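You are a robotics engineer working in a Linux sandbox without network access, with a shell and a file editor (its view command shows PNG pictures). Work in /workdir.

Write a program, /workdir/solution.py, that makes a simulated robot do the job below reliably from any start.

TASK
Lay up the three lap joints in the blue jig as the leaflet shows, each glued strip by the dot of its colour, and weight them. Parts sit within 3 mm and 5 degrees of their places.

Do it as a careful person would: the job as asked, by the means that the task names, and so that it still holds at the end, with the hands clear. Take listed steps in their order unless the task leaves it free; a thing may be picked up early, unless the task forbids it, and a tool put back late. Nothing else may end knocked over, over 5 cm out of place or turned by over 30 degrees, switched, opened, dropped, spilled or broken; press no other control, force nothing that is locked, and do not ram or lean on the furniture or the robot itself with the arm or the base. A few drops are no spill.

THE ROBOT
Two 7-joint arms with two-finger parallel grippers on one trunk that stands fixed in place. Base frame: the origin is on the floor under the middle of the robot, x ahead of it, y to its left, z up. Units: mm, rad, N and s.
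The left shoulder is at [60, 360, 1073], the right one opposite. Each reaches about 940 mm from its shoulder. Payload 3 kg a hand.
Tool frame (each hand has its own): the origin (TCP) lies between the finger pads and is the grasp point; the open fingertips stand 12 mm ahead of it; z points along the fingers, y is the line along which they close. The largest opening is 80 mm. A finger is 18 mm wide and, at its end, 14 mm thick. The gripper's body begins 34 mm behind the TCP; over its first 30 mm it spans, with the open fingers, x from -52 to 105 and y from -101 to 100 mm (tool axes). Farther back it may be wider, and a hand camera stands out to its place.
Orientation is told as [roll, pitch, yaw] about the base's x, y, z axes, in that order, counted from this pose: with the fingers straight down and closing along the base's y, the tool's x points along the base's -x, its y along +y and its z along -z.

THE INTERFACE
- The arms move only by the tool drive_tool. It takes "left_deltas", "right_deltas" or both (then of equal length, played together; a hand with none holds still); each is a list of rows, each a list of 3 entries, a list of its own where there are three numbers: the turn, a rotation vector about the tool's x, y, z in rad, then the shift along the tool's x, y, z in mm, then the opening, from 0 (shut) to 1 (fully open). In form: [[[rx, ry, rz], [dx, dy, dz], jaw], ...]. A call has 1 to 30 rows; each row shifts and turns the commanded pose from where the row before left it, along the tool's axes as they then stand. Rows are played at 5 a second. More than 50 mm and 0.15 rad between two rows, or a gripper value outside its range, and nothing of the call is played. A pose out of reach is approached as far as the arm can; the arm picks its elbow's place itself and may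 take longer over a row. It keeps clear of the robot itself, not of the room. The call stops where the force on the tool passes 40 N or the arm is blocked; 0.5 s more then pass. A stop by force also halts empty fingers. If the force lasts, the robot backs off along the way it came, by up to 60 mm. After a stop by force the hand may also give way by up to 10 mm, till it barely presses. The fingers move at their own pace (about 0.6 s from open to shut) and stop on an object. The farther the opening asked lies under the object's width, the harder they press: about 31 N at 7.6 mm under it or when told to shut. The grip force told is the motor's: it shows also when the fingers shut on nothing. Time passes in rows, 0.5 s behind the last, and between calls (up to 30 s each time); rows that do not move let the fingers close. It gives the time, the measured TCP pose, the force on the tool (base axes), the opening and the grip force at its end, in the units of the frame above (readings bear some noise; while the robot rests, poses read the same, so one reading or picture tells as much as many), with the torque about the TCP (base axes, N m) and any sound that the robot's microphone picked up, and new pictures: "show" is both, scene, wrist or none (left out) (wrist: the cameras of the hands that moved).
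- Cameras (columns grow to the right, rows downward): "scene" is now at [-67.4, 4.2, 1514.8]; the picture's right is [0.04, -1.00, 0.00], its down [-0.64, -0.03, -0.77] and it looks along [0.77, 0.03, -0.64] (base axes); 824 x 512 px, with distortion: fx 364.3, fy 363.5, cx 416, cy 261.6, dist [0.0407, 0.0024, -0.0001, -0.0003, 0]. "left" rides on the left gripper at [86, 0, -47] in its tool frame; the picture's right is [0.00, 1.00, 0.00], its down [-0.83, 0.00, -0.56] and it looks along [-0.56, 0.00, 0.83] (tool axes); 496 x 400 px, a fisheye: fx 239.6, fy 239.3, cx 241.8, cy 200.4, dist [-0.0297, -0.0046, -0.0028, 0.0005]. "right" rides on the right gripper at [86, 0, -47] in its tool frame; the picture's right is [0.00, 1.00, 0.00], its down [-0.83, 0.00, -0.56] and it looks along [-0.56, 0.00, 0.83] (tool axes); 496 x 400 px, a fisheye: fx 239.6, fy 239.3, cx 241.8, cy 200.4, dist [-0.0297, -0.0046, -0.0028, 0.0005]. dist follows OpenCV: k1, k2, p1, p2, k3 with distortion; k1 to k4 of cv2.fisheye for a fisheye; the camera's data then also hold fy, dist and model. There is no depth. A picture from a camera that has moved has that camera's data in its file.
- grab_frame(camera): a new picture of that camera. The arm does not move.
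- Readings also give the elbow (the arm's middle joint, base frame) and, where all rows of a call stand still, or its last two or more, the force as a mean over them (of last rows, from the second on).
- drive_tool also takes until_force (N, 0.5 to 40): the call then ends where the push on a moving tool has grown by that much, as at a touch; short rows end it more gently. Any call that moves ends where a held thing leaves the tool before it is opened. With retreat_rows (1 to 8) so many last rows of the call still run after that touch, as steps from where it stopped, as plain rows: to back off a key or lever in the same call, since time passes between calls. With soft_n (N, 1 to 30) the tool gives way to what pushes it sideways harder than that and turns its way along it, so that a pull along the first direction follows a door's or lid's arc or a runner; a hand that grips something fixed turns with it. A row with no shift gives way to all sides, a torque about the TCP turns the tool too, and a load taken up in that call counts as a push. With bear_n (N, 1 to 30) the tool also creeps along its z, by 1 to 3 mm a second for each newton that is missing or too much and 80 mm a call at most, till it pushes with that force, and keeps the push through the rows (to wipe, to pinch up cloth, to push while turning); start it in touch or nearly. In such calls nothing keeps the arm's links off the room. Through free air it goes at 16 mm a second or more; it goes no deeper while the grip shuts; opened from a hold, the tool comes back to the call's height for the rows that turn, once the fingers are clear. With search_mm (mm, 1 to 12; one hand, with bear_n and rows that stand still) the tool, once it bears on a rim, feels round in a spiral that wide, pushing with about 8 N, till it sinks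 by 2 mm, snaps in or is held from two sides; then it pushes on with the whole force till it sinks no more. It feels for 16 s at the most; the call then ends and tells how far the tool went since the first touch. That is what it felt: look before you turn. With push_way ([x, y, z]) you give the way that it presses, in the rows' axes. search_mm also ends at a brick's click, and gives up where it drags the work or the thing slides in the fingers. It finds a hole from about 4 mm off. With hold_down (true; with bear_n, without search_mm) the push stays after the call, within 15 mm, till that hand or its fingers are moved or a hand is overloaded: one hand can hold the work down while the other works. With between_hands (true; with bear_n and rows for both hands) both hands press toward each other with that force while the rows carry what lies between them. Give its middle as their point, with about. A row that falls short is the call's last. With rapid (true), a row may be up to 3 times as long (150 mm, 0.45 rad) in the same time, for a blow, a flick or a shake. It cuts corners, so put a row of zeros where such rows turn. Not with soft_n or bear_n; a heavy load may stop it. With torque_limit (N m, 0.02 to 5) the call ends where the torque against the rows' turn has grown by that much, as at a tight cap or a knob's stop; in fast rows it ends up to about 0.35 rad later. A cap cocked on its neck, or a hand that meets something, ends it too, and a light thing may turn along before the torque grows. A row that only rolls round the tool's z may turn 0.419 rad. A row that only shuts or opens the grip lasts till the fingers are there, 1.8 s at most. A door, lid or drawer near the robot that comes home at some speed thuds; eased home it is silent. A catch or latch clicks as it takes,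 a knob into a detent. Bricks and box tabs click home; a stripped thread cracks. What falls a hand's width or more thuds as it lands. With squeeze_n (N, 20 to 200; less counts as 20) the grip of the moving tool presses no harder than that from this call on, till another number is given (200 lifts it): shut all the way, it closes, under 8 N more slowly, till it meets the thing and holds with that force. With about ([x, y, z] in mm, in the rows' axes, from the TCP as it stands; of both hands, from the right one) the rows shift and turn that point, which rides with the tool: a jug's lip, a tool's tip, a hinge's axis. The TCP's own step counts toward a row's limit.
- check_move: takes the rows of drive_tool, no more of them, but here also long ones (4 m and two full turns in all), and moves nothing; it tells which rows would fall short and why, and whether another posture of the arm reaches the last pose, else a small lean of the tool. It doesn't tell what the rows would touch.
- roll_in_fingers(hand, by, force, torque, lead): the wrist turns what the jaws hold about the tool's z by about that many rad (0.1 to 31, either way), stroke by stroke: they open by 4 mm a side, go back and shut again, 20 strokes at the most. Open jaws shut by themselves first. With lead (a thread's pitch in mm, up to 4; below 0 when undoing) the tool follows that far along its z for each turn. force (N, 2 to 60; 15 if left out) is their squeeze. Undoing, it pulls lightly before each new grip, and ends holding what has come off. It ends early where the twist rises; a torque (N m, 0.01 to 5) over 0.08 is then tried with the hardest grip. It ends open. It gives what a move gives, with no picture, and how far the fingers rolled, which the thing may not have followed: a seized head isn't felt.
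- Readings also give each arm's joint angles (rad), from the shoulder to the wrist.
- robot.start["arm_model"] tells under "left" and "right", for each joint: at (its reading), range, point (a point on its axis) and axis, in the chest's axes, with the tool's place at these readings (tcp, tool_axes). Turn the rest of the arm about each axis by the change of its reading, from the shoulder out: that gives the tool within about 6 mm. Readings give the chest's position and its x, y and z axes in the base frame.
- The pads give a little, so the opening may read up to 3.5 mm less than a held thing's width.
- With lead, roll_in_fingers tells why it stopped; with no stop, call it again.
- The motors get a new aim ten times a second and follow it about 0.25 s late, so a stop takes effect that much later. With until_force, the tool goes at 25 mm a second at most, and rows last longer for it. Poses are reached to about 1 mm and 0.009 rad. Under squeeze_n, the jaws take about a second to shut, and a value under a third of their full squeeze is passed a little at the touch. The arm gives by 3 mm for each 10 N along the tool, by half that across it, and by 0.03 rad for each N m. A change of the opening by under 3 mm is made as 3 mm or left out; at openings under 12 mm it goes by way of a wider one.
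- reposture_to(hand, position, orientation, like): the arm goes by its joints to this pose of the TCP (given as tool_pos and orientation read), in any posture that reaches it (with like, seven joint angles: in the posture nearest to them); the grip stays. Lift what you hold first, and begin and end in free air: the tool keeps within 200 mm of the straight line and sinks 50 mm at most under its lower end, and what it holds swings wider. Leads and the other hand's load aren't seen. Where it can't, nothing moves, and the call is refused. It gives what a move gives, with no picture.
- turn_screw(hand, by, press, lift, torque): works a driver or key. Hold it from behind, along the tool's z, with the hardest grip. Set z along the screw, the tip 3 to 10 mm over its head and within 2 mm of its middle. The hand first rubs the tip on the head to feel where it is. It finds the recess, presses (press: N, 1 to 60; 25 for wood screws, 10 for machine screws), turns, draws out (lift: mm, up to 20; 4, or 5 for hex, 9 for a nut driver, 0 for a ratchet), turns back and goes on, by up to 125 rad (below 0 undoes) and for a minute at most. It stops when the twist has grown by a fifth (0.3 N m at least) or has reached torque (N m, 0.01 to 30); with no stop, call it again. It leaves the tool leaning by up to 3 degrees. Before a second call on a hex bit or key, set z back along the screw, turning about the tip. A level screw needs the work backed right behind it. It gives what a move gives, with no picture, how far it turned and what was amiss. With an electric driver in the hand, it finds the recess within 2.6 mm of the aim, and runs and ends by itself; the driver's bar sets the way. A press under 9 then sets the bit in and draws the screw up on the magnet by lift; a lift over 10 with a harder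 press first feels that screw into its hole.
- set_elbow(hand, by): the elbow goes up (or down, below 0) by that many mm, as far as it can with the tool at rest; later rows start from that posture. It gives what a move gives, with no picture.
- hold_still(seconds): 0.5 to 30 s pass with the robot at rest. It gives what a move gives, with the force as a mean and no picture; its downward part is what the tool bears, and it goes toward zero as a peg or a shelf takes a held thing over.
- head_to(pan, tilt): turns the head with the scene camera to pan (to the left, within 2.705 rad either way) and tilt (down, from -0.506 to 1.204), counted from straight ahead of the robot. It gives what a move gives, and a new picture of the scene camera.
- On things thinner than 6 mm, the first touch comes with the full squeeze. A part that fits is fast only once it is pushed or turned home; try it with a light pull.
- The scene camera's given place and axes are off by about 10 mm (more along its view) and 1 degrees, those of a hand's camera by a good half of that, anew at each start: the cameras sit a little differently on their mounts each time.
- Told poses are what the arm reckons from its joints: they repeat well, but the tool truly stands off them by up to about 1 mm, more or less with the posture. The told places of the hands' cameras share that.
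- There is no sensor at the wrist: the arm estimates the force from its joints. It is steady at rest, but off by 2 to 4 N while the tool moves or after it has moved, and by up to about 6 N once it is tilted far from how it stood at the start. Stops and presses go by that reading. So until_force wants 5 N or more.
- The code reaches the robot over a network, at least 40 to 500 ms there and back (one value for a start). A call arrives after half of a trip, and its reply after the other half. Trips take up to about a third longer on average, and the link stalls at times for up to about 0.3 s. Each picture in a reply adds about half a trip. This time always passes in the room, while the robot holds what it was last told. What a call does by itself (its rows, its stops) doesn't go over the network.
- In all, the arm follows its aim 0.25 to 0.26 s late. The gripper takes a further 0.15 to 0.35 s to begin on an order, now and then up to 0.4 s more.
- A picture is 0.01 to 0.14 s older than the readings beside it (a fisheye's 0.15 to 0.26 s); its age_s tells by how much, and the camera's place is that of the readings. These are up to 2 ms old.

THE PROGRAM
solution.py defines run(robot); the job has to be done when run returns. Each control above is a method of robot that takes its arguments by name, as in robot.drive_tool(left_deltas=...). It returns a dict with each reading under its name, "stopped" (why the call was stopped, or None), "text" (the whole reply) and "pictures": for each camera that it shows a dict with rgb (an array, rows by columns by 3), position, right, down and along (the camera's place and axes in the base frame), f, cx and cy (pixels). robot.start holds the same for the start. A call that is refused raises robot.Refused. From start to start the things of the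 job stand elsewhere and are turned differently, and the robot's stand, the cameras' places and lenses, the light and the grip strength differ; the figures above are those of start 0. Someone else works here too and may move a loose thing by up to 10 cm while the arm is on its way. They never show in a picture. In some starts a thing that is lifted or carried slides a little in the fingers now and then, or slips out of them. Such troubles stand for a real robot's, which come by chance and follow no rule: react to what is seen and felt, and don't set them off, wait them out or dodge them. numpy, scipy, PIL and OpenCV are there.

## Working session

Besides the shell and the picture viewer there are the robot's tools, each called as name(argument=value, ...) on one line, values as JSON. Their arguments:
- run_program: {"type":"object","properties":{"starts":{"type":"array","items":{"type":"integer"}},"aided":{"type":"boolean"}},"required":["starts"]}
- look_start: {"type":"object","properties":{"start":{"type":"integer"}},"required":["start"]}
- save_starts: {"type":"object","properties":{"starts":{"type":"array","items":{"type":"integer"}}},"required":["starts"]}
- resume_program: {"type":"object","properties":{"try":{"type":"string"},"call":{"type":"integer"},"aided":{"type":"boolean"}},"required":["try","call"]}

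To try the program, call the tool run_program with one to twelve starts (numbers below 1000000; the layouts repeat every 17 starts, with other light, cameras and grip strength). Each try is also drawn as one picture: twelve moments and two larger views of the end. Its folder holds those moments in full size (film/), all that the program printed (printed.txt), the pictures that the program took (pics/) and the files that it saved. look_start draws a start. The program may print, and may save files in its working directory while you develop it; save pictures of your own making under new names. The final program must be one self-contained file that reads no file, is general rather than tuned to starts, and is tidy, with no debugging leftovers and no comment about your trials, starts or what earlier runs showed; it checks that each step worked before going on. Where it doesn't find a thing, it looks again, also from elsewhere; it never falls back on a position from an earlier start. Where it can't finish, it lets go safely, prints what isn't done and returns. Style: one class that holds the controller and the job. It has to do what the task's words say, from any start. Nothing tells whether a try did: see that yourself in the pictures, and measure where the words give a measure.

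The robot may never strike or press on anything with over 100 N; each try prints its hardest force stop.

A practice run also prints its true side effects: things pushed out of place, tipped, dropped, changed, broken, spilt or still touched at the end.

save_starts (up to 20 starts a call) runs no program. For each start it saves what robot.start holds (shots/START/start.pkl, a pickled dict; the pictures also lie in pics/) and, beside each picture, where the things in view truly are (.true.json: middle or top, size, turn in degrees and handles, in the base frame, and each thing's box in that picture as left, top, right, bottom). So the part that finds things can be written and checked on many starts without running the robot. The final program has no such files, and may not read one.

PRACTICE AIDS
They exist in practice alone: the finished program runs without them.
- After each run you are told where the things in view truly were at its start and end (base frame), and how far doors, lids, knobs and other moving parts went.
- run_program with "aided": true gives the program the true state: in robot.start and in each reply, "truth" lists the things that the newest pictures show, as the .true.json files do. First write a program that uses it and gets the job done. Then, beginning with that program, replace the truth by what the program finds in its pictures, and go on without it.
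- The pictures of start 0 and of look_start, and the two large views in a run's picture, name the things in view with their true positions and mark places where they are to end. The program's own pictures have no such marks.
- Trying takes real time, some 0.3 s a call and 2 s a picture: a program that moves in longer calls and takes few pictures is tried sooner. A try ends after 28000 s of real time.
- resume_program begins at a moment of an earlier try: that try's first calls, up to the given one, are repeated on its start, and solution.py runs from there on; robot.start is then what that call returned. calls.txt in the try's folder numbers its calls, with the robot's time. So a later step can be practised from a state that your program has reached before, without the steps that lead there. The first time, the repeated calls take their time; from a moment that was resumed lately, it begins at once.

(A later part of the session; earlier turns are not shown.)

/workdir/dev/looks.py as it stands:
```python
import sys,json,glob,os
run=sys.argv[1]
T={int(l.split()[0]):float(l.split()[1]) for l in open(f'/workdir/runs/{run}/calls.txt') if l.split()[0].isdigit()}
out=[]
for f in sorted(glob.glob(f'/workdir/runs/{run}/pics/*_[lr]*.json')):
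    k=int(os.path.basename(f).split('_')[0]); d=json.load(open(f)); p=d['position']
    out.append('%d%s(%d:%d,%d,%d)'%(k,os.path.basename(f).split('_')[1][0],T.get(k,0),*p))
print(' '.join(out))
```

run_program(starts=[159,160,161,162,163,164,165,166,167,168,172,174])

```text
start 159: the program ran to its end; ended at 676 s after 319 calls; force stops 0; side effects: none; picture: runs/032_start159/film.png
truly, at the start (base frame, mm): bonding jig middle [710.0, -50.0, 864.0], turned -90.0 degrees; glued aluminium strip middle [743.0, 158.0, 847.0], turned -106.0 degrees; spacer disc middle [684.0, -306.0, 847.0], turned -89.0 degrees; plain aluminium strip middle [775.0, 273.0, 847.0], turned -106.0 degrees; plunger weight middle [750.0, -306.0, 873.0], turned -89.0 degrees; glued copper strip middle [664.0, 305.0, 847.0], turned -106.0 degrees; spacer disc middle [684.0, -361.0, 847.0], turned -89.0 degrees; plain copper strip middle [687.0, 174.0, 847.0], turned -106.0 degrees; plunger weight middle [750.0, -361.0, 873.0], turned -89.0 degrees; glued laminate strip middle [720.0, 289.0, 847.0], turned -106.0 degrees; spacer disc middle [685.0, -416.0, 847.0], turned -89.0 degrees; plain laminate strip middle [631.0, 189.0, 847.0], turned -106.0 degrees; plunger weight middle [751.0, -416.0, 873.0], turned -89.0 degrees; guide bar middle [624.0, -362.0, 851.0], turned -89.0 degrees; parts board middle [697.0, 233.0, 838.0], turned -106.0 degrees; parts board middle [680.0, -361.0, 853.0], turned -89.0 degrees
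truly, at the end (base frame, mm): bonding jig middle [710.0, -50.0, 864.0], turned -90.0 degrees; glued aluminium strip middle [660.0, -6.0, 855.0], turned -90.0 degrees; plain aluminium strip middle [660.0, -93.0, 858.0], turned -90.0 degrees; plunger weight middle [659.0, -51.0, 892.0], turned -89.0 degrees; glued copper strip middle [710.0, -6.0, 855.0], turned -90.0 degrees; plain copper strip middle [710.0, -94.0, 858.0], turned -90.0 degrees; plunger weight middle [709.0, -51.0, 892.0], turned -93.0 degrees; glued laminate strip middle [760.0, -6.0, 855.0], turned -90.0 degrees; plain laminate strip middle [761.0, -94.0, 858.0], turned -90.0 degrees; plunger weight middle [760.0, -51.0, 892.0], turned -58.0 degrees; guide bar middle [710.0, -50.0, 885.0], turned -180.0 degrees; small dumbbell middle [675.0, -649.0, 875.0], turned -90.0 degrees; parts board middle [680.0, -361.0, 853.0], turned -89.0 degrees; small dumbbell middle [675.0, -703.0, 875.0], turned -90.0 degrees; ageing tube middle [754.0, -649.0, 888.0], turned -90.0 degrees
truly, parts that move: second island drawer slides from 0 (shut) to 360 (open) mm: 0 at the start, 0 to 0 on the way, 0 at the end
The three lap joints are laid up and weighted.

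start 160: the program ran to its end; ended at 554 s after 293 calls; force stops 0; side effects: none; picture: runs/032_start160/film.png
truly, at the start (base frame, mm): bonding jig middle [710.0, 0.0, 864.0], turned -90.0 degrees; glued aluminium strip middle [767.0, 233.0, 847.0], turned -98.0 degrees; spacer disc middle [691.0, -235.0, 847.0], turned -95.0 degrees; plain aluminium strip middle [783.0, 351.0, 847.0], turned -98.0 degrees; plunger weight middle [757.0, -241.0, 873.0], turned -95.0 degrees; glued copper strip middle [668.0, 367.0, 847.0], turned -98.0 degrees; spacer disc middle [686.0, -290.0, 847.0], turned -95.0 degrees; plain copper strip middle [709.0, 241.0, 847.0], turned -98.0 degrees; plunger weight middle [752.0, -295.0, 873.0], turned -95.0 degrees; glued laminate strip middle [725.0, 359.0, 847.0], turned -98.0 degrees; spacer disc middle [682.0, -345.0, 847.0], turned -95.0 degrees; plain laminate strip middle [652.0, 248.0, 847.0], turned -98.0 degrees; plunger weight middle [747.0, -350.0, 873.0], turned -95.0 degrees; guide bar middle [626.0, -285.0, 851.0], turned -95.0 degrees; parts board middle [682.0, -290.0, 853.0], turned -95.0 degrees; parts board middle [711.0, 301.0, 838.0], turned -98.0 degrees
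truly, at the end (base frame, mm): bonding jig middle [710.0, 0.0, 864.0], turned -90.0 degrees; glued aluminium strip middle [660.0, 44.0, 855.0], turned -90.0 degrees; plain aluminium strip middle [660.0, -43.0, 858.0], turned -90.0 degrees; plunger weight middle [758.0, -1.0, 892.0], turned -77.0 degrees; glued copper strip middle [710.0, 44.0, 855.0], turned -90.0 degrees; plain copper strip middle [710.0, -44.0, 858.0], turned -90.0 degrees; plunger weight middle [660.0, 0.0, 892.0], turned -95.0 degrees; glued laminate strip middle [760.0, 44.0, 855.0], turned -90.0 degrees; plain laminate strip middle [761.0, -44.0, 858.0], turned -90.0 degrees; plunger weight middle [709.0, -1.0, 892.0], turned -101.0 degrees; guide bar middle [710.0, 0.0, 885.0], turned 180.0 degrees; small dumbbell middle [675.0, -599.0, 875.0], turned -90.0 degrees; small dumbbell middle [675.0, -653.0, 875.0], turned -90.0 degrees; small dumbbell middle [675.0, -707.0, 875.0], turned -90.0 degrees; ageing tube middle [754.0, -599.0, 888.0], turned -90.0 degrees; parts board middle [682.0, -290.0, 853.0], turned -95.0 degrees
truly, parts that move: second island drawer slides from 0 (shut) to 360 (open) mm: 0 at the start, 0 to 0 on the way, 0 at the end
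The three lap joints are laid up and weighted.

start 161: the program ran to its end; ended at 610 s after 289 calls; force stops 0; side effects: none; picture: runs/032_start161/film.png
truly, at the start (base frame, mm): bonding jig middle [710.0, -50.0, 864.0], turned -90.0 degrees; glued aluminium strip middle [752.0, 201.0, 847.0], turned -90.0 degrees; spacer disc middle [690.0, -296.0, 847.0], turned -83.0 degrees; plain aluminium strip middle [752.0, 321.0, 847.0], turned -90.0 degrees; plunger weight middle [755.0, -288.0, 873.0], turned -83.0 degrees; glued copper strip middle [636.0, 321.0, 847.0], turned -90.0 degrees; spacer disc middle [697.0, -351.0, 847.0], turned -83.0 degrees; plain copper strip middle [694.0, 201.0, 847.0], turned -90.0 degrees; plunger weight middle [762.0, -343.0, 873.0], turned -83.0 degrees; glued laminate strip middle [694.0, 321.0, 847.0], turned -90.0 degrees; spacer disc middle [703.0, -406.0, 847.0], turned -83.0 degrees; plain laminate strip middle [636.0, 201.0, 847.0], turned -90.0 degrees; plunger weight middle [769.0, -397.0, 873.0], turned -83.0 degrees; guide bar middle [637.0, -358.0, 851.0], turned -83.0 degrees; parts board middle [688.0, 261.0, 838.0], turned -90.0 degrees; parts board middle [693.0, -351.0, 853.0], turned -83.0 degrees
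truly, at the end (base frame, mm): bonding jig middle [720.0, 5.0, 864.0], turned -92.0 degrees; glued aluminium strip middle [671.0, 51.0, 855.0], turned -92.0 degrees; plain aluminium strip middle [669.0, -37.0, 858.0], turned -92.0 degrees; plunger weight middle [669.0, 6.0, 892.0], turned -85.0 degrees; glued copper strip middle [722.0, 49.0, 855.0], turned -92.0 degrees; plain copper strip middle [718.0, -38.0, 858.0], turned -92.0 degrees; plunger weight middle [770.0, 4.0, 892.0], turned -103.0 degrees; glued laminate strip middle [772.0, 48.0, 855.0], turned -92.0 degrees; spacer disc middle [768.0, -78.0, 855.0], turned -49.0 degrees; plain laminate strip middle [769.0, -40.0, 858.0], turned -92.0 degrees; plunger weight middle [719.0, 4.0, 892.0], turned -78.0 degrees; guide bar middle [720.0, 5.0, 885.0], turned -2.0 degrees; small dumbbell middle [675.0, -649.0, 875.0], turned -90.0 degrees; small dumbbell middle [675.0, -703.0, 875.0], turned -90.0 degrees; parts board middle [693.0, -351.0, 853.0], turned -83.0 degrees; ageing tube middle [754.0, -649.0, 888.0], turned -90.0 degrees
truly, parts that move: second island drawer slides from 0 (shut) to 360 (open) mm: 0 at the start, 0 to 0 on the way, 0 at the end
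The three lap joints are laid up and weighted.

start 162: the program ran to its end; ended at 532 s after 285 calls; force stops 0; side effects: none; picture: runs/032_start162/film.png
truly, at the start (base frame, mm): bonding jig middle [710.0, -100.0, 864.0], turned -90.0 degrees; glued aluminium strip middle [779.0, 161.0, 847.0], turned -83.0 degrees; spacer disc middle [740.0, -342.0, 847.0], turned -93.0 degrees; plain aluminium strip middle [763.0, 280.0, 847.0], turned -83.0 degrees; plunger weight middle [806.0, -346.0, 873.0], turned -93.0 degrees; glued copper strip middle [648.0, 265.0, 847.0], turned -83.0 degrees; spacer disc middle [737.0, -397.0, 847.0], turned -93.0 degrees; plain copper strip middle [721.0, 153.0, 847.0], turned -83.0 degrees; plunger weight middle [803.0, -401.0, 873.0], turned -93.0 degrees; glued laminate strip middle [705.0, 272.0, 847.0], turned -83.0 degrees; spacer disc middle [734.0, -452.0, 847.0], turned -93.0 degrees; plain laminate strip middle [663.0, 146.0, 847.0], turned -83.0 degrees; plunger weight middle [800.0, -456.0, 873.0], turned -93.0 degrees; guide bar middle [677.0, -394.0, 851.0], turned -93.0 degrees; parts board middle [707.0, 212.0, 838.0], turned -83.0 degrees; parts board middle [733.0, -397.0, 853.0], turned -93.0 degrees
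truly, at the end (base frame, mm): bonding jig middle [710.0, -100.0, 864.0], turned -90.0 degrees; glued aluminium strip middle [660.0, -56.0, 855.0], turned -90.0 degrees; plain aluminium strip middle [660.0, -144.0, 858.0], turned -90.0 degrees; plunger weight middle [659.0, -101.0, 892.0], turned -99.0 degrees; glued copper strip middle [711.0, -56.0, 855.0], turned -90.0 degrees; plain copper strip middle [710.0, -143.0, 858.0], turned -90.0 degrees; plunger weight middle [709.0, -101.0, 892.0], turned -93.0 degrees; glued laminate strip middle [760.0, -56.0, 855.0], turned -90.0 degrees; spacer disc middle [760.0, -181.0, 855.0], turned -45.0 degrees; plain laminate strip middle [760.0, -143.0, 858.0], turned -90.0 degrees; plunger weight middle [760.0, -100.0, 892.0], turned -63.0 degrees; guide bar middle [710.0, -100.0, 885.0], turned -180.0 degrees; small dumbbell middle [675.0, -699.0, 875.0], turned -90.0 degrees; parts board middle [733.0, -397.0, 853.0], turned -93.0 degrees; small dumbbell middle [675.0, -753.0, 875.0], turned -90.0 degrees
truly, parts that move: second island drawer slides from 0 (shut) to 360 (open) mm: 0 at the start, 0 to 0 on the way, 0 at the end
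The three lap joints are laid up and weighted.

start 163: the program ran to its end; ended at 628 s after 292 calls; force stops 0; side effects: none; picture: runs/032_start163/film.png
truly, at the start (base frame, mm): bonding jig middle [760.0, 50.0, 864.0], turned -90.0 degrees; glued aluminium strip middle [820.0, 298.0, 847.0], turned -94.0 degrees; spacer disc middle [746.0, -182.0, 847.0], turned -69.0 degrees; plain aluminium strip middle [828.0, 417.0, 847.0], turned -94.0 degrees; plunger weight middle [808.0, -158.0, 873.0], turned -69.0 degrees; glued copper strip middle [713.0, 426.0, 847.0], turned -94.0 degrees; spacer disc middle [766.0, -233.0, 847.0], turned -69.0 degrees; plain copper strip middle [762.0, 302.0, 847.0], turned -94.0 degrees; plunger weight middle [827.0, -210.0, 873.0], turned -69.0 degrees; glued laminate strip middle [771.0, 422.0, 847.0], turned -94.0 degrees; spacer disc middle [785.0, -285.0, 847.0], turned -69.0 degrees; plain laminate strip middle [704.0, 306.0, 847.0], turned -94.0 degrees; plunger weight middle [847.0, -261.0, 873.0], turned -69.0 degrees; guide bar middle [710.0, -255.0, 851.0], turned -69.0 degrees; parts board middle [762.0, -235.0, 853.0], turned -69.0 degrees; parts board middle [760.0, 362.0, 838.0], turned -94.0 degrees
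truly, at the end (base frame, mm): bonding jig middle [760.0, 50.0, 864.0], turned -90.0 degrees; glued aluminium strip middle [710.0, 94.0, 855.0], turned -90.0 degrees; plain aluminium strip middle [710.0, 7.0, 858.0], turned -90.0 degrees; plunger weight middle [811.0, 51.0, 892.0], turned -129.0 degrees; glued copper strip middle [760.0, 94.0, 855.0], turned -90.0 degrees; plain copper strip middle [761.0, 6.0, 858.0], turned -90.0 degrees; plunger weight middle [761.0, 51.0, 892.0], turned -88.0 degrees; glued laminate strip middle [810.0, 94.0, 855.0], turned -90.0 degrees; plain laminate strip middle [810.0, 6.0, 858.0], turned -90.0 degrees; plunger weight middle [710.0, 51.0, 892.0], turned -57.0 degrees; guide bar middle [760.0, 51.0, 885.0], turned 0.0 degrees; small dumbbell middle [725.0, -549.0, 875.0], turned -90.0 degrees; small dumbbell middle [725.0, -603.0, 875.0], turned -90.0 degrees; small dumbbell middle [725.0, -657.0, 875.0], turned -90.0 degrees
truly, parts that move: second island drawer slides from 0 (shut) to 360 (open) mm: 0 at the start, 0 to 0 on the way, 0 at the end
The three lap joints are laid up and weighted.

start 164: the program ran to its end; ended at 600 s after 318 calls; force stops 0; side effects: none; picture: runs/032_start164/film.png
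truly, at the start (base frame, mm): bonding jig middle [710.0, 50.0, 864.0], turned -90.0 degrees; glued aluminium strip middle [745.0, 301.0, 847.0], turned -98.0 degrees; spacer disc middle [693.0, -168.0, 847.0], turned -85.0 degrees; plain aluminium strip middle [762.0, 420.0, 847.0], turned -98.0 degrees; plunger weight middle [759.0, -163.0, 873.0], turned -85.0 degrees; glued copper strip middle [647.0, 436.0, 847.0], turned -98.0 degrees; spacer disc middle [697.0, -223.0, 847.0], turned -85.0 degrees; plain copper strip middle [687.0, 309.0, 847.0], turned -98.0 degrees; plunger weight middle [763.0, -218.0, 873.0], turned -85.0 degrees; glued laminate strip middle [704.0, 428.0, 847.0], turned -98.0 degrees; spacer disc middle [702.0, -278.0, 847.0], turned -85.0 degrees; plain laminate strip middle [630.0, 317.0, 847.0], turned -98.0 degrees; plunger weight middle [768.0, -272.0, 873.0], turned -85.0 degrees; guide bar middle [638.0, -228.0, 851.0], turned -85.0 degrees; parts board middle [693.0, -223.0, 853.0], turned -85.0 degrees; parts board middle [690.0, 370.0, 838.0], turned -98.0 degrees
truly, at the end (base frame, mm): bonding jig middle [710.0, 50.0, 864.0], turned -90.0 degrees; glued aluminium strip middle [661.0, 94.0, 855.0], turned -90.0 degrees; plain aluminium strip middle [660.0, 7.0, 858.0], turned -90.0 degrees; plunger weight middle [711.0, 50.0, 892.0], turned -98.0 degrees; glued copper strip middle [710.0, 94.0, 855.0], turned -90.0 degrees; plain copper strip middle [710.0, 6.0, 858.0], turned -90.0 degrees; plunger weight middle [660.0, 49.0, 892.0], turned -97.0 degrees; glued laminate strip middle [760.0, 94.0, 855.0], turned -90.0 degrees; plain laminate strip middle [761.0, 7.0, 858.0], turned -90.0 degrees; plunger weight middle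 [760.0, 51.0, 892.0], turned -85.0 degrees; guide bar middle [710.0, 50.0, 885.0], turned -180.0 degrees; small dumbbell middle [675.0, -549.0, 875.0], turned -90.0 degrees; small dumbbell middle [675.0, -603.0, 875.0], turned -90.0 degrees; small dumbbell middle [675.0, -657.0, 875.0], turned -90.0 degrees; parts board middle [690.0, 370.0, 838.0], turned -98.0 degrees; ageing tube middle [754.0, -549.0, 888.0], turned -90.0 degrees
truly, parts that move: second island drawer slides from 0 (shut) to 360 (open) mm: 0 at the start, 0 to 0 on the way, 0 at the end
The three lap joints are laid up and weighted.

start 165: the program ran to its end; ended at 523 s after 287 calls; force stops 0; side effects: none; picture: runs/032_start165/film.png
truly, at the start (base frame, mm): bonding jig middle [760.0, 0.0, 864.0], turned -90.0 degrees; glued aluminium strip middle [841.0, 219.0, 847.0], turned -88.0 degrees; spacer disc middle [750.0, -253.0, 847.0], turned -92.0 degrees; plain aluminium strip middle [837.0, 338.0, 847.0], turned -88.0 degrees; plunger weight middle [816.0, -255.0, 873.0], turned -92.0 degrees; glued copper strip middle [721.0, 335.0, 847.0], turned -88.0 degrees; spacer disc middle [748.0, -308.0, 847.0], turned -92.0 degrees; plain copper strip middle [783.0, 217.0, 847.0], turned -88.0 degrees; plunger weight middle [814.0, -310.0, 873.0], turned -92.0 degrees; glued laminate strip middle [779.0, 337.0, 847.0], turned -88.0 degrees; spacer disc middle [747.0, -363.0, 847.0], turned -92.0 degrees; plain laminate strip middle [725.0, 215.0, 847.0], turned -88.0 degrees; plunger weight middle [813.0, -365.0, 873.0], turned -92.0 degrees; guide bar middle [688.0, -306.0, 851.0], turned -92.0 degrees; parts board middle [775.0, 277.0, 838.0],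 turned -88.0 degrees; parts board middle [744.0, -308.0, 853.0], turned -92.0 degrees
truly, at the end (base frame, mm): bonding jig middle [760.0, 0.0, 864.0], turned -90.0 degrees; glued aluminium strip middle [710.0, 44.0, 855.0], turned -90.0 degrees; plain aluminium strip middle [710.0, -44.0, 858.0], turned -90.0 degrees; plunger weight middle [759.0, 0.0, 892.0], turned -98.0 degrees; glued copper strip middle [760.0, 44.0, 855.0], turned -91.0 degrees; plain copper strip middle [761.0, -43.0, 858.0], turned -90.0 degrees; plunger weight middle [709.0, -1.0, 892.0], turned -98.0 degrees; glued laminate strip middle [810.0, 44.0, 855.0], turned -90.0 degrees; plain laminate strip middle [810.0, -44.0, 858.0], turned -90.0 degrees; plunger weight middle [810.0, 0.0, 892.0], turned -110.0 degrees; guide bar middle [760.0, 0.0, 885.0], turned -180.0 degrees; small dumbbell middle [725.0, -599.0, 875.0], turned -90.0 degrees; small dumbbell middle [725.0, -653.0, 875.0], turned -90.0 degrees; small dumbbell middle [725.0, -707.0, 875.0], turned -90.0 degrees
truly, parts that move: second island drawer slides from 0 (shut) to 360 (open) mm: 0 at the start, 0 to 0 on the way, 0 at the end
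The three lap joints are laid up and weighted.

start 166: the program ran to its end; ended at 542 s after 288 calls; force stops 0; side effects: none; picture: runs/032_start166/film.png
truly, at the start (base frame, mm): bonding jig middle [760.0, 0.0, 864.0], turned -90.0 degrees; glued aluminium strip middle [829.0, 232.0, 847.0], turned -88.0 degrees; spacer disc middle [800.0, -236.0, 847.0], turned -95.0 degrees; plain aluminium strip middle [825.0, 352.0, 847.0], turned -88.0 degrees; plunger weight middle [866.0, -242.0, 873.0], turned -95.0 degrees; glued copper strip middle [709.0, 349.0, 847.0], turned -88.0 degrees; spacer disc middle [795.0, -290.0, 847.0], turned -95.0 degrees; plain copper strip middle [771.0, 230.0, 847.0], turned -88.0 degrees; plunger weight middle [860.0, -296.0, 873.0], turned -95.0 degrees; glued laminate strip middle [767.0, 350.0, 847.0], turned -88.0 degrees; spacer disc middle [790.0, -345.0, 847.0], turned -95.0 degrees; plain laminate strip middle [713.0, 229.0, 847.0], turned -88.0 degrees; plunger weight middle [855.0, -351.0, 873.0], turned -95.0 degrees; guide bar middle [735.0, -285.0, 851.0], turned -95.0 degrees; parts board middle [763.0, 290.0, 838.0], turned -88.0 degrees; small dumbbell middle [725.0, -653.0, 875.0], turned -90.0 degrees
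truly, at the end (base frame, mm): bonding jig middle [760.0, 0.0, 864.0], turned -90.0 degrees; glued aluminium strip middle [710.0, 44.0, 855.0], turned -90.0 degrees; plain aluminium strip middle [710.0, -43.0, 858.0], turned -90.0 degrees; plunger weight middle [710.0, 0.0, 892.0], turned -59.0 degrees; glued copper strip middle [761.0, 44.0, 855.0], turned -90.0 degrees; plain copper strip middle [760.0, -44.0, 858.0], turned -90.0 degrees; plunger weight middle [760.0, 1.0, 892.0], turned -96.0 degrees; glued laminate strip middle [810.0, 44.0, 855.0], turned -90.0 degrees; plain laminate strip middle [810.0, -44.0, 858.0], turned -90.0 degrees; plunger weight middle [811.0, 1.0, 892.0], turned -113.0 degrees; guide bar middle [760.0, 0.0, 885.0], turned -180.0 degrees; small dumbbell middle [725.0, -599.0, 875.0], turned -90.0 degrees; small dumbbell middle [725.0, -653.0, 875.0], turned -90.0 degrees
truly, parts that move: second island drawer slides from 0 (shut) to 360 (open) mm: 0 at the start, 0 to 0 on the way, 0 at the end
The three lap joints are laid up and weighted.

start 167: the program ran to its end; ended at 623 s after 291 calls; force stops 0; side effects: none; picture: runs/032_start167/film.png
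truly, at the start (base frame, mm): bonding jig middle [710.0, -50.0, 864.0], turned -90.0 degrees; glued aluminium strip middle [741.0, 151.0, 847.0], turned -92.0 degrees; spacer disc middle [721.0, -267.0, 847.0], turned -87.0 degrees; plain aluminium strip middle [746.0, 271.0, 847.0], turned -92.0 degrees; plunger weight middle [787.0, -263.0, 873.0], turned -87.0 degrees; glued copper strip middle [630.0, 276.0, 847.0], turned -92.0 degrees; spacer disc middle [724.0, -322.0, 847.0], turned -87.0 degrees; plain copper strip middle [683.0, 154.0, 847.0], turned -92.0 degrees; plunger weight middle [790.0, -318.0, 873.0], turned -87.0 degrees; glued laminate strip middle [688.0, 273.0, 847.0], turned -92.0 degrees; spacer disc middle [728.0, -377.0, 847.0], turned -87.0 degrees; plain laminate strip middle [625.0, 156.0, 847.0], turned -92.0 degrees; plunger weight middle [793.0, -373.0, 873.0], turned -87.0 degrees; guide bar middle [664.0, -325.0, 851.0], turned -87.0 degrees; parts board middle [680.0, 214.0, 838.0], turned -92.0 degrees; parts board middle [720.0, -322.0, 853.0], turned -87.0 degrees
truly, at the end (base frame, mm): bonding jig middle [710.0, -50.0, 864.0], turned -90.0 degrees; glued aluminium strip middle [660.0, -7.0, 855.0], turned -90.0 degrees; plain aluminium strip middle [660.0, -93.0, 858.0], turned -90.0 degrees; plunger weight middle [659.0, -51.0, 892.0], turned -93.0 degrees; glued copper strip middle [711.0, -6.0, 855.0], turned -90.0 degrees; plain copper strip middle [710.0, -94.0, 858.0], turned -90.0 degrees; plunger weight middle [709.0, -51.0, 892.0], turned -93.0 degrees; glued laminate strip middle [761.0, -6.0, 855.0], turned -90.0 degrees; plain laminate strip middle [760.0, -94.0, 858.0], turned -90.0 degrees; plunger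 weight middle [759.0, -51.0, 892.0], turned -62.0 degrees; guide bar middle [710.0, -50.0, 885.0], turned -180.0 degrees; small dumbbell middle [675.0, -649.0, 875.0], turned -90.0 degrees; small dumbbell middle [675.0, -703.0, 875.0], turned -90.0 degrees; ageing tube middle [754.0, -649.0, 888.0], turned -90.0 degrees; small dumbbell middle [675.0, -757.0, 875.0], turned -90.0 degrees
truly, parts that move: second island drawer slides from 0 (shut) to 360 (open) mm: 0 at the start, 0 to 0 on the way, 0 at the end
The three lap joints are laid up and weighted.

start 168: the program ran to its end; ended at 545 s after 285 calls; force stops 0; side effects: none; picture: runs/032_start168/film.png
truly, at the start (base frame, mm): bonding jig middle [710.0, -100.0, 864.0], turned -90.0 degrees; glued aluminium strip middle [746.0, 105.0, 847.0], turned -94.0 degrees; spacer disc middle [708.0, -344.0, 847.0], turned -72.0 degrees; plain aluminium strip middle [753.0, 225.0, 847.0], turned -94.0 degrees; plunger weight middle [771.0, -324.0, 873.0], turned -72.0 degrees; glued copper strip middle [638.0, 232.0, 847.0], turned -94.0 degrees; spacer disc middle [724.0, -397.0, 847.0], turned -72.0 degrees; plain copper strip middle [688.0, 109.0, 847.0], turned -94.0 degrees; plunger weight middle [787.0, -377.0, 873.0], turned -72.0 degrees; glued laminate strip middle [695.0, 228.0, 847.0], turned -94.0 degrees; spacer disc middle [741.0, -449.0, 847.0], turned -72.0 degrees; plain laminate strip middle [630.0, 112.0, 847.0], turned -94.0 degrees; plunger weight middle [804.0, -429.0, 873.0], turned -72.0 degrees; guide bar middle [667.0, -415.0, 851.0], turned -72.0 degrees; parts board middle [720.0, -398.0, 853.0], turned -72.0 degrees; parts board middle [686.0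, 169.0, 838.0], turned -94.0 degrees
truly, at the end (base frame, mm): bonding jig middle [710.0, -100.0, 864.0], turned -90.0 degrees; glued aluminium strip middle [660.0, -56.0, 855.0], turned -90.0 degrees; plain aluminium strip middle [660.0, -143.0, 858.0], turned -90.0 degrees; plunger weight middle [659.0, -101.0, 892.0], turned -78.0 degrees; glued copper strip middle [710.0, -56.0, 855.0], turned -90.0 degrees; plain copper strip middle [710.0, -144.0, 858.0], turned -90.0 degrees; plunger weight middle [709.0, -100.0, 892.0], turned -91.0 degrees; glued laminate strip middle [760.0, -56.0, 855.0], turned -90.0 degrees; spacer disc middle [760.0, -182.0, 855.0], turned -37.0 degrees; plain laminate strip middle [760.0, -144.0, 858.0], turned -90.0 degrees; plunger weight middle [760.0, -100.0, 892.0], turned -66.0 degrees; guide bar middle [709.0, -100.0, 885.0], turned 0.0 degrees; small dumbbell middle [675.0, -699.0, 875.0], turned -90.0 degrees; parts board middle [720.0, -398.0, 853.0], turned -72.0 degrees; small dumbbell middle [675.0, -753.0, 875.0], turned -90.0 degrees
truly, parts that move: second island drawer slides from 0 (shut) to 360 (open) mm: 0 at the start, 0 to 0 on the way, 0 at the end
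The three lap joints are laid up and weighted.

start 172: the program ran to its end; ended at 335 s after 151 calls; force stops 0; side effects: none; picture: runs/032_start172/film.png
truly, at the start (base frame, mm): bonding jig middle [704.0, -164.0, 864.0], turned -172.0 degrees; glued aluminium strip middle [763.0, 86.0, 847.0], turned -92.0 degrees; spacer disc middle [699.0, -373.0, 847.0], turned -83.0 degrees; plain aluminium strip middle [766.0, 206.0, 847.0], turned -92.0 degrees; plunger weight middle [765.0, -364.0, 873.0], turned -83.0 degrees; glued copper strip middle [651.0, 209.0, 847.0], turned -92.0 degrees; spacer disc middle [706.0, -427.0, 847.0], turned -83.0 degrees; plain copper strip middle [705.0, 88.0, 847.0], turned -92.0 degrees; plunger weight middle [772.0, -419.0, 873.0], turned -83.0 degrees; glued laminate strip middle [709.0, 207.0, 847.0], turned -92.0 degrees; spacer disc middle [713.0, -482.0, 847.0], turned -83.0 degrees; plain laminate strip middle [647.0, 89.0, 847.0], turned -92.0 degrees; plunger weight middle [779.0, -474.0, 873.0], turned -83.0 degrees; guide bar middle [647.0, -435.0, 851.0], turned -83.0 degrees; parts board middle [702.0, -428.0, 853.0], turned -83.0 degrees; leaflet middle [973.0, -205.0, 963.0], turned -85.0 degrees
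truly, at the end (base frame, mm): bonding jig middle [702.0, -103.0, 864.0], turned -173.0 degrees; glued aluminium strip middle [739.0, -48.0, 855.0], turned -173.0 degrees; spacer disc middle [622.0, -114.0, 855.0], turned 2.0 degrees; plain aluminium strip middle [766.0, 206.0, 847.0], turned -92.0 degrees; plunger weight middle [765.0, -364.0, 873.0], turned -83.0 degrees; glued copper strip middle [745.0, -98.0, 855.0], turned -173.0 degrees; spacer disc middle [685.0, 10.0, 831.0], turned -118.0 degrees; plain copper strip middle [705.0, 88.0, 847.0], turned -92.0 degrees; plunger weight middle [772.0, -419.0, 873.0], turned -83.0 degrees; glued laminate strip middle [751.0, -146.0, 855.0], turned -173.0 degrees; spacer disc middle [627.0, -163.0, 855.0], turned -59.0 degrees; plain laminate strip middle [647.0, 89.0, 847.0], turned -92.0 degrees; plunger weight middle [779.0, -474.0, 873.0], turned -83.0 degrees; guide bar middle [647.0, -435.0, 851.0], turned -83.0 degrees; parts board middle [702.0, -428.0, 853.0], turned -83.0 degrees; small dumbbell middle [675.0, -749.0, 875.0], turned -90.0 degrees
truly, parts that move: second island drawer slides from 0 (shut) to 360 (open) mm: 0 at the start, 0 to 0 on the way, 0 at the end
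Stopped: no part for the disc of the silver joint is in sight and in reach.
Not done: disc of the silver joint, plain green strip, plain orange strip, plain silver strip, guide bar, weight on the green joint, weight on the orange joint, weight on the silver joint

start 174: the program ran to its end; ended at 532 s after 284 calls; force stops 0; side effects: none; picture: runs/032_start174/film.png
truly, at the start (base frame, mm): bonding jig middle [760.0, -100.0, 864.0], turned -90.0 degrees; glued aluminium strip middle [786.0, 119.0, 847.0], turned -88.0 degrees; spacer disc middle [765.0, -310.0, 847.0], turned -90.0 degrees; plain aluminium strip middle [782.0, 239.0, 847.0], turned -88.0 degrees; plunger weight middle [831.0, -310.0, 873.0], turned -90.0 degrees; glued copper strip middle [667.0, 235.0, 847.0], turned -88.0 degrees; spacer disc middle [764.0, -365.0, 847.0], turned -90.0 degrees; plain copper strip middle [728.0, 117.0, 847.0], turned -88.0 degrees; plunger weight middle [830.0, -365.0, 873.0], turned -90.0 degrees; glued laminate strip middle [724.0, 237.0, 847.0], turned -88.0 degrees; spacer disc middle [764.0, -420.0, 847.0], turned -90.0 degrees; plain laminate strip middle [670.0, 115.0, 847.0], turned -88.0 degrees; plunger weight middle [830.0, -420.0, 873.0], turned -90.0 degrees; guide bar middle [704.0, -365.0, 851.0], turned -90.0 degrees; parts board middle [720.0, 177.0, 838.0], turned -88.0 degrees
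truly, at the end (base frame, mm): bonding jig middle [760.0, -100.0, 864.0], turned -90.0 degrees; glued aluminium strip middle [710.0, -56.0, 855.0], turned -90.0 degrees; plain aluminium strip middle [711.0, -143.0, 858.0], turned -90.0 degrees; plunger weight middle [759.0, -101.0, 892.0], turned -96.0 degrees; glued copper strip middle [760.0, -56.0, 855.0], turned -90.0 degrees; plain copper strip middle [760.0, -144.0, 858.0], turned -90.0 degrees; plunger weight middle [709.0, -100.0, 892.0], turned -90.0 degrees; glued laminate strip middle [810.0, -57.0, 855.0], turned -90.0 degrees; plain laminate strip middle [810.0, -144.0, 858.0], turned -90.0 degrees; plunger weight middle [810.0, -101.0, 892.0], turned -90.0 degrees; guide bar middle [759.0, -100.0, 885.0], turned 180.0 degrees; small dumbbell middle [725.0, -699.0, 875.0], turned -90.0 degrees
truly, parts that move: second island drawer slides from 0 (shut) to 360 (open) mm: 0 at the start, 0 to 0 on the way, 0 at the end
The three lap joints are laid up and weighted.
```

```bash
cd /workdir; python dev/looks.py 032_start172 | tr ' ' '\n' | tail -16 | tr '\n' ' '; sed -n '/def plan(self/,$p' src/50_plan.py; sed -n '/def footing/,/def surface/p' src/50_plan.py
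```

```text
137r(288:543,-184,932) 139r(291:544,-183,923) 142r(298:544,-183,908) 145r(303:543,-183,944) 147r(306:625,-330,975) 149r(309:625,-331,921) 156r(0:536,-126,932) 158r(0:535,-124,923) 161r(0:536,-124,908) 164r(0:535,-124,949) 166r(0:615,-449,962) 168r(0:615,-448,908) 175r(0:524,-88,920) 178r(0:540,-176,1057) 180r(0:463,-231,1002) 183r(0:590,-255,1009)     def plan(self, part, goal=None):
        """The best way to take a part from where it lies to the goal pose, or else to a free stand; or None."""
        kind, cloud = part.kind, self.hand_cloud(part.kind)
        self.settle(part)
        grounds = [self.ground(margin, part) for margin in MARGINS]
        goals = self.free_stands(kind, part) if goal is None else [goal]
        if kind not in self.grips:
            self.grips[kind] = self.list_grips(kind)
        best = Record(cost=np.inf)
        for (cost, grip), hand in itertools.product(self.grips[kind], SIDE):
            if cost >= best.cost:
                break
            take_cost, _, take_spin = self.best_spot(hand, kind, [part.pose], grip, cloud, grounds)
            if cost + take_cost < best.cost:
                put_grip = self.upright(kind, grip) if goal is None else grip
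                put_cost, _, put_spin = self.best_spot(hand, kind, goals, put_grip, cloud, grounds)
                cost += put_cost + take_cost + (hand != self.hand)
                if cost < best.cost:
                    best = Record(way="aside" if goal is None else "lay", cost=cost, part=part, hand=hand, grip=grip,
                                  take_spin=take_spin, put_spin=put_spin)
        return best if best.cost < np.inf else None

    def roomy_shifts(self, part):
        """The straight, free shifts after which a hand would have room to take a part from above, the best first."""
        shape, cloud, middle = SHAPES[part.kind], self.hand_cloud(part.kind), self.middle(part.kind, part.pose)
        ground, *grounds = (self.ground(margin, part) for margin in (-1, 3.5, 6, 9))
        body = apply(part.pose, self.body(part.kind))
        tips = body[:, 2].min() + (10 if part.kind == "weight" else 2)
        frame = pose(*middle[:2], tips + 12, yaw=self.heading(part))
        tools = [frame @ pose(x * shape.a, yaw=turn) @ DOWN
                 for x in ((0,) if shape.round else np.linspace(-0.5, 0.9, 8))
                 for turn in np.arange(0, 2 * np.pi, np.pi / 18 if part.kind == "disc" else np.pi)]
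        sunk, front, found = np.mean(self.gaps(ground, body) < -2), min(middle[0], self.jig[0, 3] - 100), []
        for angle in self.heading(part) + np.arange(24) * np.pi / 12:
            for far in range(6, 100, 6):
                shift = far * np.array([np.cos(angle), np.sin(angle), 0])
                if np.mean(self.gaps(ground, body + shift) < -2) > sunk + 0.01 or middle[0] + shift[0] < front:
                    break
                cost = min(self.pose_cost(hand, pose(*shift) @ tool, cloud, grounds) for hand in SIDE for tool in tools)
                propped = self.gaps(ground, body * (1, 1, 0) + shift).min() < -body[:, 2].min() - 4
                found.append((cost + 0.05 * far + 10 * propped, shift))
        return [shift for cost, shift in sorted(found, key=lambda entry: entry[0]) if cost < np.inf]

    def plan_drag(self, part):
        """A way to drag a hemmed-in part into the open, under the shut fingertips; or None."""
        shape, cloud, grounds = SHAPES[part.kind], self.hand_cloud(), [self.ground(1, part)]
        spots = apply(part.pose, [(x * shape.a, y * shape.b, 0) for y in (0, 0.45, -0.45) for x in (0, 0.4, -0.4)])
        if part.kind == "weight":
            spots = [self.middle(part.kind, part.pose) + (0, 0, shape.a)]
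        presses = []
        for (number, spot), hand, turn, pitch in itertools.product(enumerate(spots), SIDE, range(12), (0, -0.3, 0.3)):
            corner = pose(9 * np.sign(pitch), 0, 12)
            tool = pose(*spot, pitch=pitch, yaw=self.heading(part) + turn * np.pi / 6) @ DOWN @ inverse(corner)
            presses.append((self.pose_cost(hand, tool, cloud, grounds) + 2 * number + 30 * abs(pitch), hand, tool))
        presses = sorted((press for press in presses if press[0] < np.inf), key=lambda press: press[0])
        for shift, (cost, hand, tool) in itertools.product(self.roomy_shifts(part), presses):
            if all(self.pose_cost(hand, pose(*shift * share) @ tool, cloud, grounds) < np.inf
                   for share in (1, 0.5, 0.25, 0.75)):
                return Record(way="drag", cost=cost + DRAG_COST, part=part, hand=hand, press=tool, shift=shift)
        return None
    def footing(self):
        """The jig with what is laid in it, and the leaflet, each piece as the arguments of solid()."""
        blocks = [(self.jig @ pose(z=-PLATE_DROP), 120, 100)] + self.leaflet
        for y, side in itertools.product(RAILS, (1, -1)):
            blocks += [(self.jig @ pose(48 * side, y), 48, 8),
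                       (self.jig @ pose(PIN_X * side, y, PIN_HEIGHT), 3, 3, True),
                       (self.jig @ pose(GUIDE_X * side, y + GUIDE_Y, GUIDE_HEIGHT), 2.8, 2.8, True),
                       (self.jig @ pose(GUIDE_X * side, y - GUIDE_Y, GUIDE_HEIGHT), 2.8, 2.8, True)]
        for y in (POST_Y, -POST_Y):
            blocks += [(self.jig @ pose(0, y, POST_SHOULDER), 8, 8, True),
                       (self.jig @ pose(0, y, POST_HEIGHT), 4, 4, True)]
        return blocks + [self.block(part.kind, part.pose) for part in self.laid()]

    def ground(self, margin, without=None):
        """The heights of all that is on the bench, but for one part."""
        parts = [self.block(part.kind, part.pose) for part in self.loose if part is not without]
        return self.height_map(self.footing() + self.fixtures + parts, margin)

    def height_map(self, blocks, margin):
        """A map of heights, a cell to the millimetre, with each block widened by the margin."""
        heights = np.full(MAP_SIZE[::-1], self.bench, np.float32)
        solids = [solid(frame, a + margin, b + margin, *more) for frame, a, b, *more in blocks]
        for points in sorted(solids, key=lambda points: points[:, 2].max()):
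            hull = cv2.convexHull(np.rint(8 * (points[:, :2] - MAP_CORNER)).astype(np.int32))
            cv2.fillConvexPoly(heights, hull, float(points[:, 2].max()), shift=3)
        return heights

    @staticmethod
    def surface(low, high, step):
```

```bash
cd /workdir; python - <<'E'
import cv2,numpy as np
ims=[cv2.imread(f'runs/032_start172/pics/{k}_right.png') for k in (168,175,178,180,183)]
ims.append(np.zeros_like(ims[0]))
cv2.imwrite('dev/a.png',np.vstack([np.hstack(ims[:3]),np.hstack(ims[3:])]))
E
tail -5 runs/032_start172/calls.txt; sed -n '/def scan/,$p' src/40_find.py
```

```text
147 306.4 s drive_tool
148 307.2 s drive_tool
149 309.8 s drive_tool
150 310.6 s drive_tool
151 334.9 s drive_tool
    def scan(self, spot, turn=0.0, seat=None):
        """Look at a part of the bench from above and aslant; with a seat, for a part of it that may have fallen."""
        distance = {hand: np.linalg.norm(spot[:2] - SHOULDER[hand][:2]) for hand in SIDE}
        if distance[self.hand] > 790:
            self.use(min(SIDE, key=distance.get))
        views = [self.look_at(spot, turn, 0.1, 20, 170), self.look_at(spot, turn + 0.3, -0.3, 90, 150)]
        if seat:
            views.append(self.look_at(spot, turn - SIDE[self.hand], 0, 10, 130))
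        self.survey(views, spot, seat)

    def survey(self, views, spot, seat):
        """Note the parts that these pictures of a spot show."""
        before, found = self.loose, self.detect(views, spot)
        if seat:
            # What is not plainly on its stand may lie at a tilt.
            home = [part for part in found if self.at_home(part)]
            others = home + self.laid()
            strays = [self.identify(part.kind, part.pose, views, others) for part in found if not self.at_home(part)]
            found = home + [part for part in strays if part and self.plausible(part, views)]
            self.note(self.distinct(found, views), before, spot)
            if self.lacking(seat, SURE):
                found += [part for part in self.detect_fallen(seat, views, spot, others) if self.plausible(part, views)]
        self.note(self.distinct(found, views), before, spot)

    def at_home(self, part):
        """Whether a part lies on one of the stands for its kind."""
        return any(self.apart(part.kind, stand.pose, part.pose) < 4 for stand in self.stands if stand.kind == part.kind)

    def note(self, found, before, spot):
        """Join the parts found near a spot to those known before, which count for less if they were not seen."""
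        parts = list(found)
        for old in before:
            same = [part for part in found if part.kind == old.kind and self.apart(old.kind, part.pose, old.pose) < 12]
            for part in same:
                # Glare can wash out both a strip's colour and its glue, but never adds them.
                part.glued = part.glued or old.glued
                part.colour = old.colour if part.colour == "silver" else part.colour
            if not same:
                in_view = np.abs(old.pose[:2, 3] - spot[:2]).max() < 170
                parts.append(Record(**{**vars(old), "support": old.support - 0.12 * in_view}))
        self.keep(parts)

    def keep(self, parts):
        """Take these as the loose parts, but for doubtful ones beyond the number that the job has."""
        self.loose = []
        for part in sorted(parts, key=self.trust, reverse=True):
            part.glued &= not any(seat.filled and self.sort(seat) == self.sort(part) for seat in self.seats)
            if self.trust(part) >= SURE or (part.support > 0.6 and (not self.seats or self.lacking(part, 0))):
                self.loose.append(part)

    def trust(self, part):
        """How likely a part is to be where it was seen: more so on its stand, less so where it was missed before."""
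        missed = sum(self.apart(part.kind, part.pose, frame) < 8 for frame in self.missed)
        return part.support + 0.1 * self.at_home(part) - 0.08 * missed

    @staticmethod
    def sort(thing):
        return thing.kind, thing.colour, thing.glued

    def parts_for(self, seat):
        return [part for part in self.loose if self.sort(part) == self.sort(seat)]

    def lacking(self, thing, least=0.72):
        """Whether fewer parts of a sort are known with that much trust than there are empty seats for them."""
        return (sum(self.trust(part) >= least for part in self.parts_for(thing))
                < sum(self.sort(seat) == self.sort(thing) and not seat.filled for seat in self.seats))

    def rounds(self):
        """Where to scan for a lost part, all over the bench, and with the hand turned how."""
        rows = (0, 0.4, (290, -290, 0)), (-30, -0.3, (450, 150, -150, -450)), (-130, 0.0, (-300, 0, 300))
        return [(self.jig[:2, 3] + (x, y), turn) for x, turn, row in rows for y in row]

    def note_fixtures(self):
        """Note what the parts are seen to rest on: their stands, the weights' rack and the two boards."""
        parts = [part for part in self.loose if part.kind == "weight"
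                 or part.pose[2, 3] - SHAPES[part.kind].height > self.bench + BOARD_HEIGHT + 4]
        for part in parts:
            shape = SHAPES[part.kind]
            top = pose(*part.pose[:2, 3], self.bench + STAND_HEIGHT, yaw=numbers(part.pose)[5])
            self.fixtures += [(top @ pose(x), a, b, shape.round) for x, a, b in shape.stands]
            self.stands.append(Record(kind=part.kind, pose=raised(top, shape.height) if shape.stands else part.pose))
        for kinds, height, rims in ((("weight",), RACK_HEIGHT, (6, 0)), (("strip",), BOARD_HEIGHT, (10, 25)),
                                    (("weight", "disc", "bar"), BOARD_HEIGHT, (10, 22))):
            points = [solid(*self.block(part.kind, part.pose))[:, :2] for part in parts if part.kind in kinds]
            if points:
                middle, size, angle = cv2.minAreaRect(np.vstack(points).astype(np.float32))
                frame = pose(*middle, self.bench + height, yaw=np.radians(angle + 90 * (size[1] > size[0])))
                self.fixtures.append((frame, max(size) / 2 + rims[0], min(size) / 2 + rims[1]))
                (self.boards if height == BOARD_HEIGHT else self.racks).append(self.fixtures[-1])
```

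View /workdir/dev/a.png

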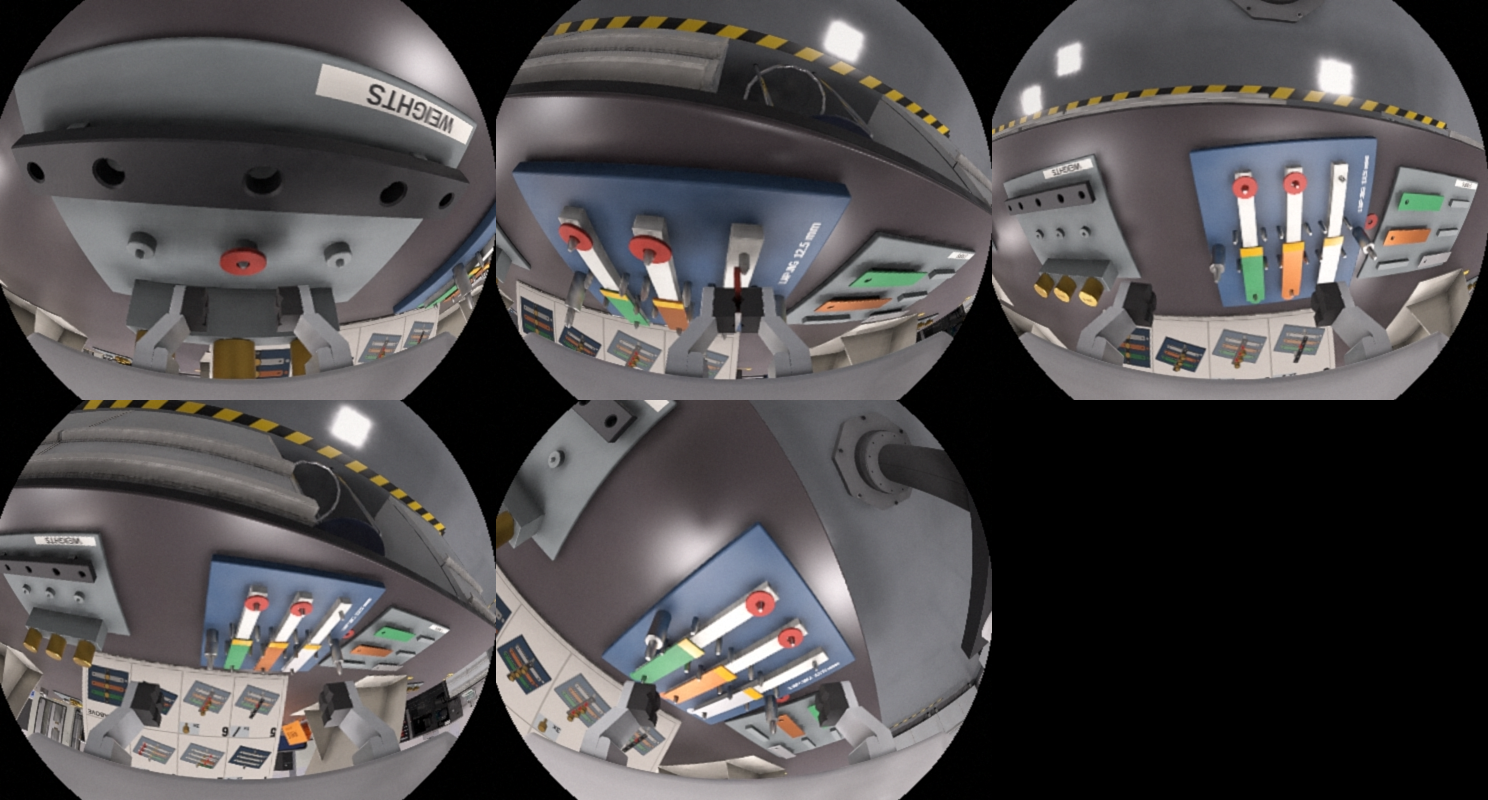

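```bash
cd /workdir; ls; ls src dev; wc -l src/*.py solution.py; cmp solution.py dev/final_v3.py && echo same
```

```text
dev
pics
runs
shots
solution.py
src
start0
dev:
a.png
all.png
b.png
base.py
brief.py
build.sh
cal.pkl
cam.py
debug.py
drop.py
drops.py
e1.py
e2.py
e3.py
e4.py
e5.py
e6.py
ed.py
final_v1.py
final_v2.py
final_v3.py
fit1.py
he7.pkl
joints.py
lay.py
looks.py
m2.py
m3.py
mont.py
off.py
pm.py
pm2.py
rescans.py
scans.py
src_v1
src_v2
src_v3
src_v4
src_v5
src_v6
t1.py
t10.py
t10b.py
t11.py
t12.py
t13.py
t14.py
t15.py
t16.py
t17.py
t18.py
t19.py
t2.py
t20.py
t21.py
t22.py
t23.py
t3.py
t30.py
t31.py
t32.py
t33.py
t34.py
t35.py
t36.py
t37.py
t38.py
t39.py
t4.py
t40.py
t41.py
t42.py
t5.py
t6.py
t7.py
t8.py
t9.py
takes.py
x1.py

src:
00_head.py
10_init.py
20_body.py
30_vision.py
35_jig.py
40_find.py
50_plan.py
60_job.py
90_run.py
   153 src/00_head.py
    25 src/10_init.py
   148 src/20_body.py
   278 src/30_vision.py
   128 src/35_jig.py
   220 src/40_find.py
   233 src/50_plan.py
   327 src/60_job.py
     4 src/90_run.py
  1516 solution.py
  3032 total
same
```

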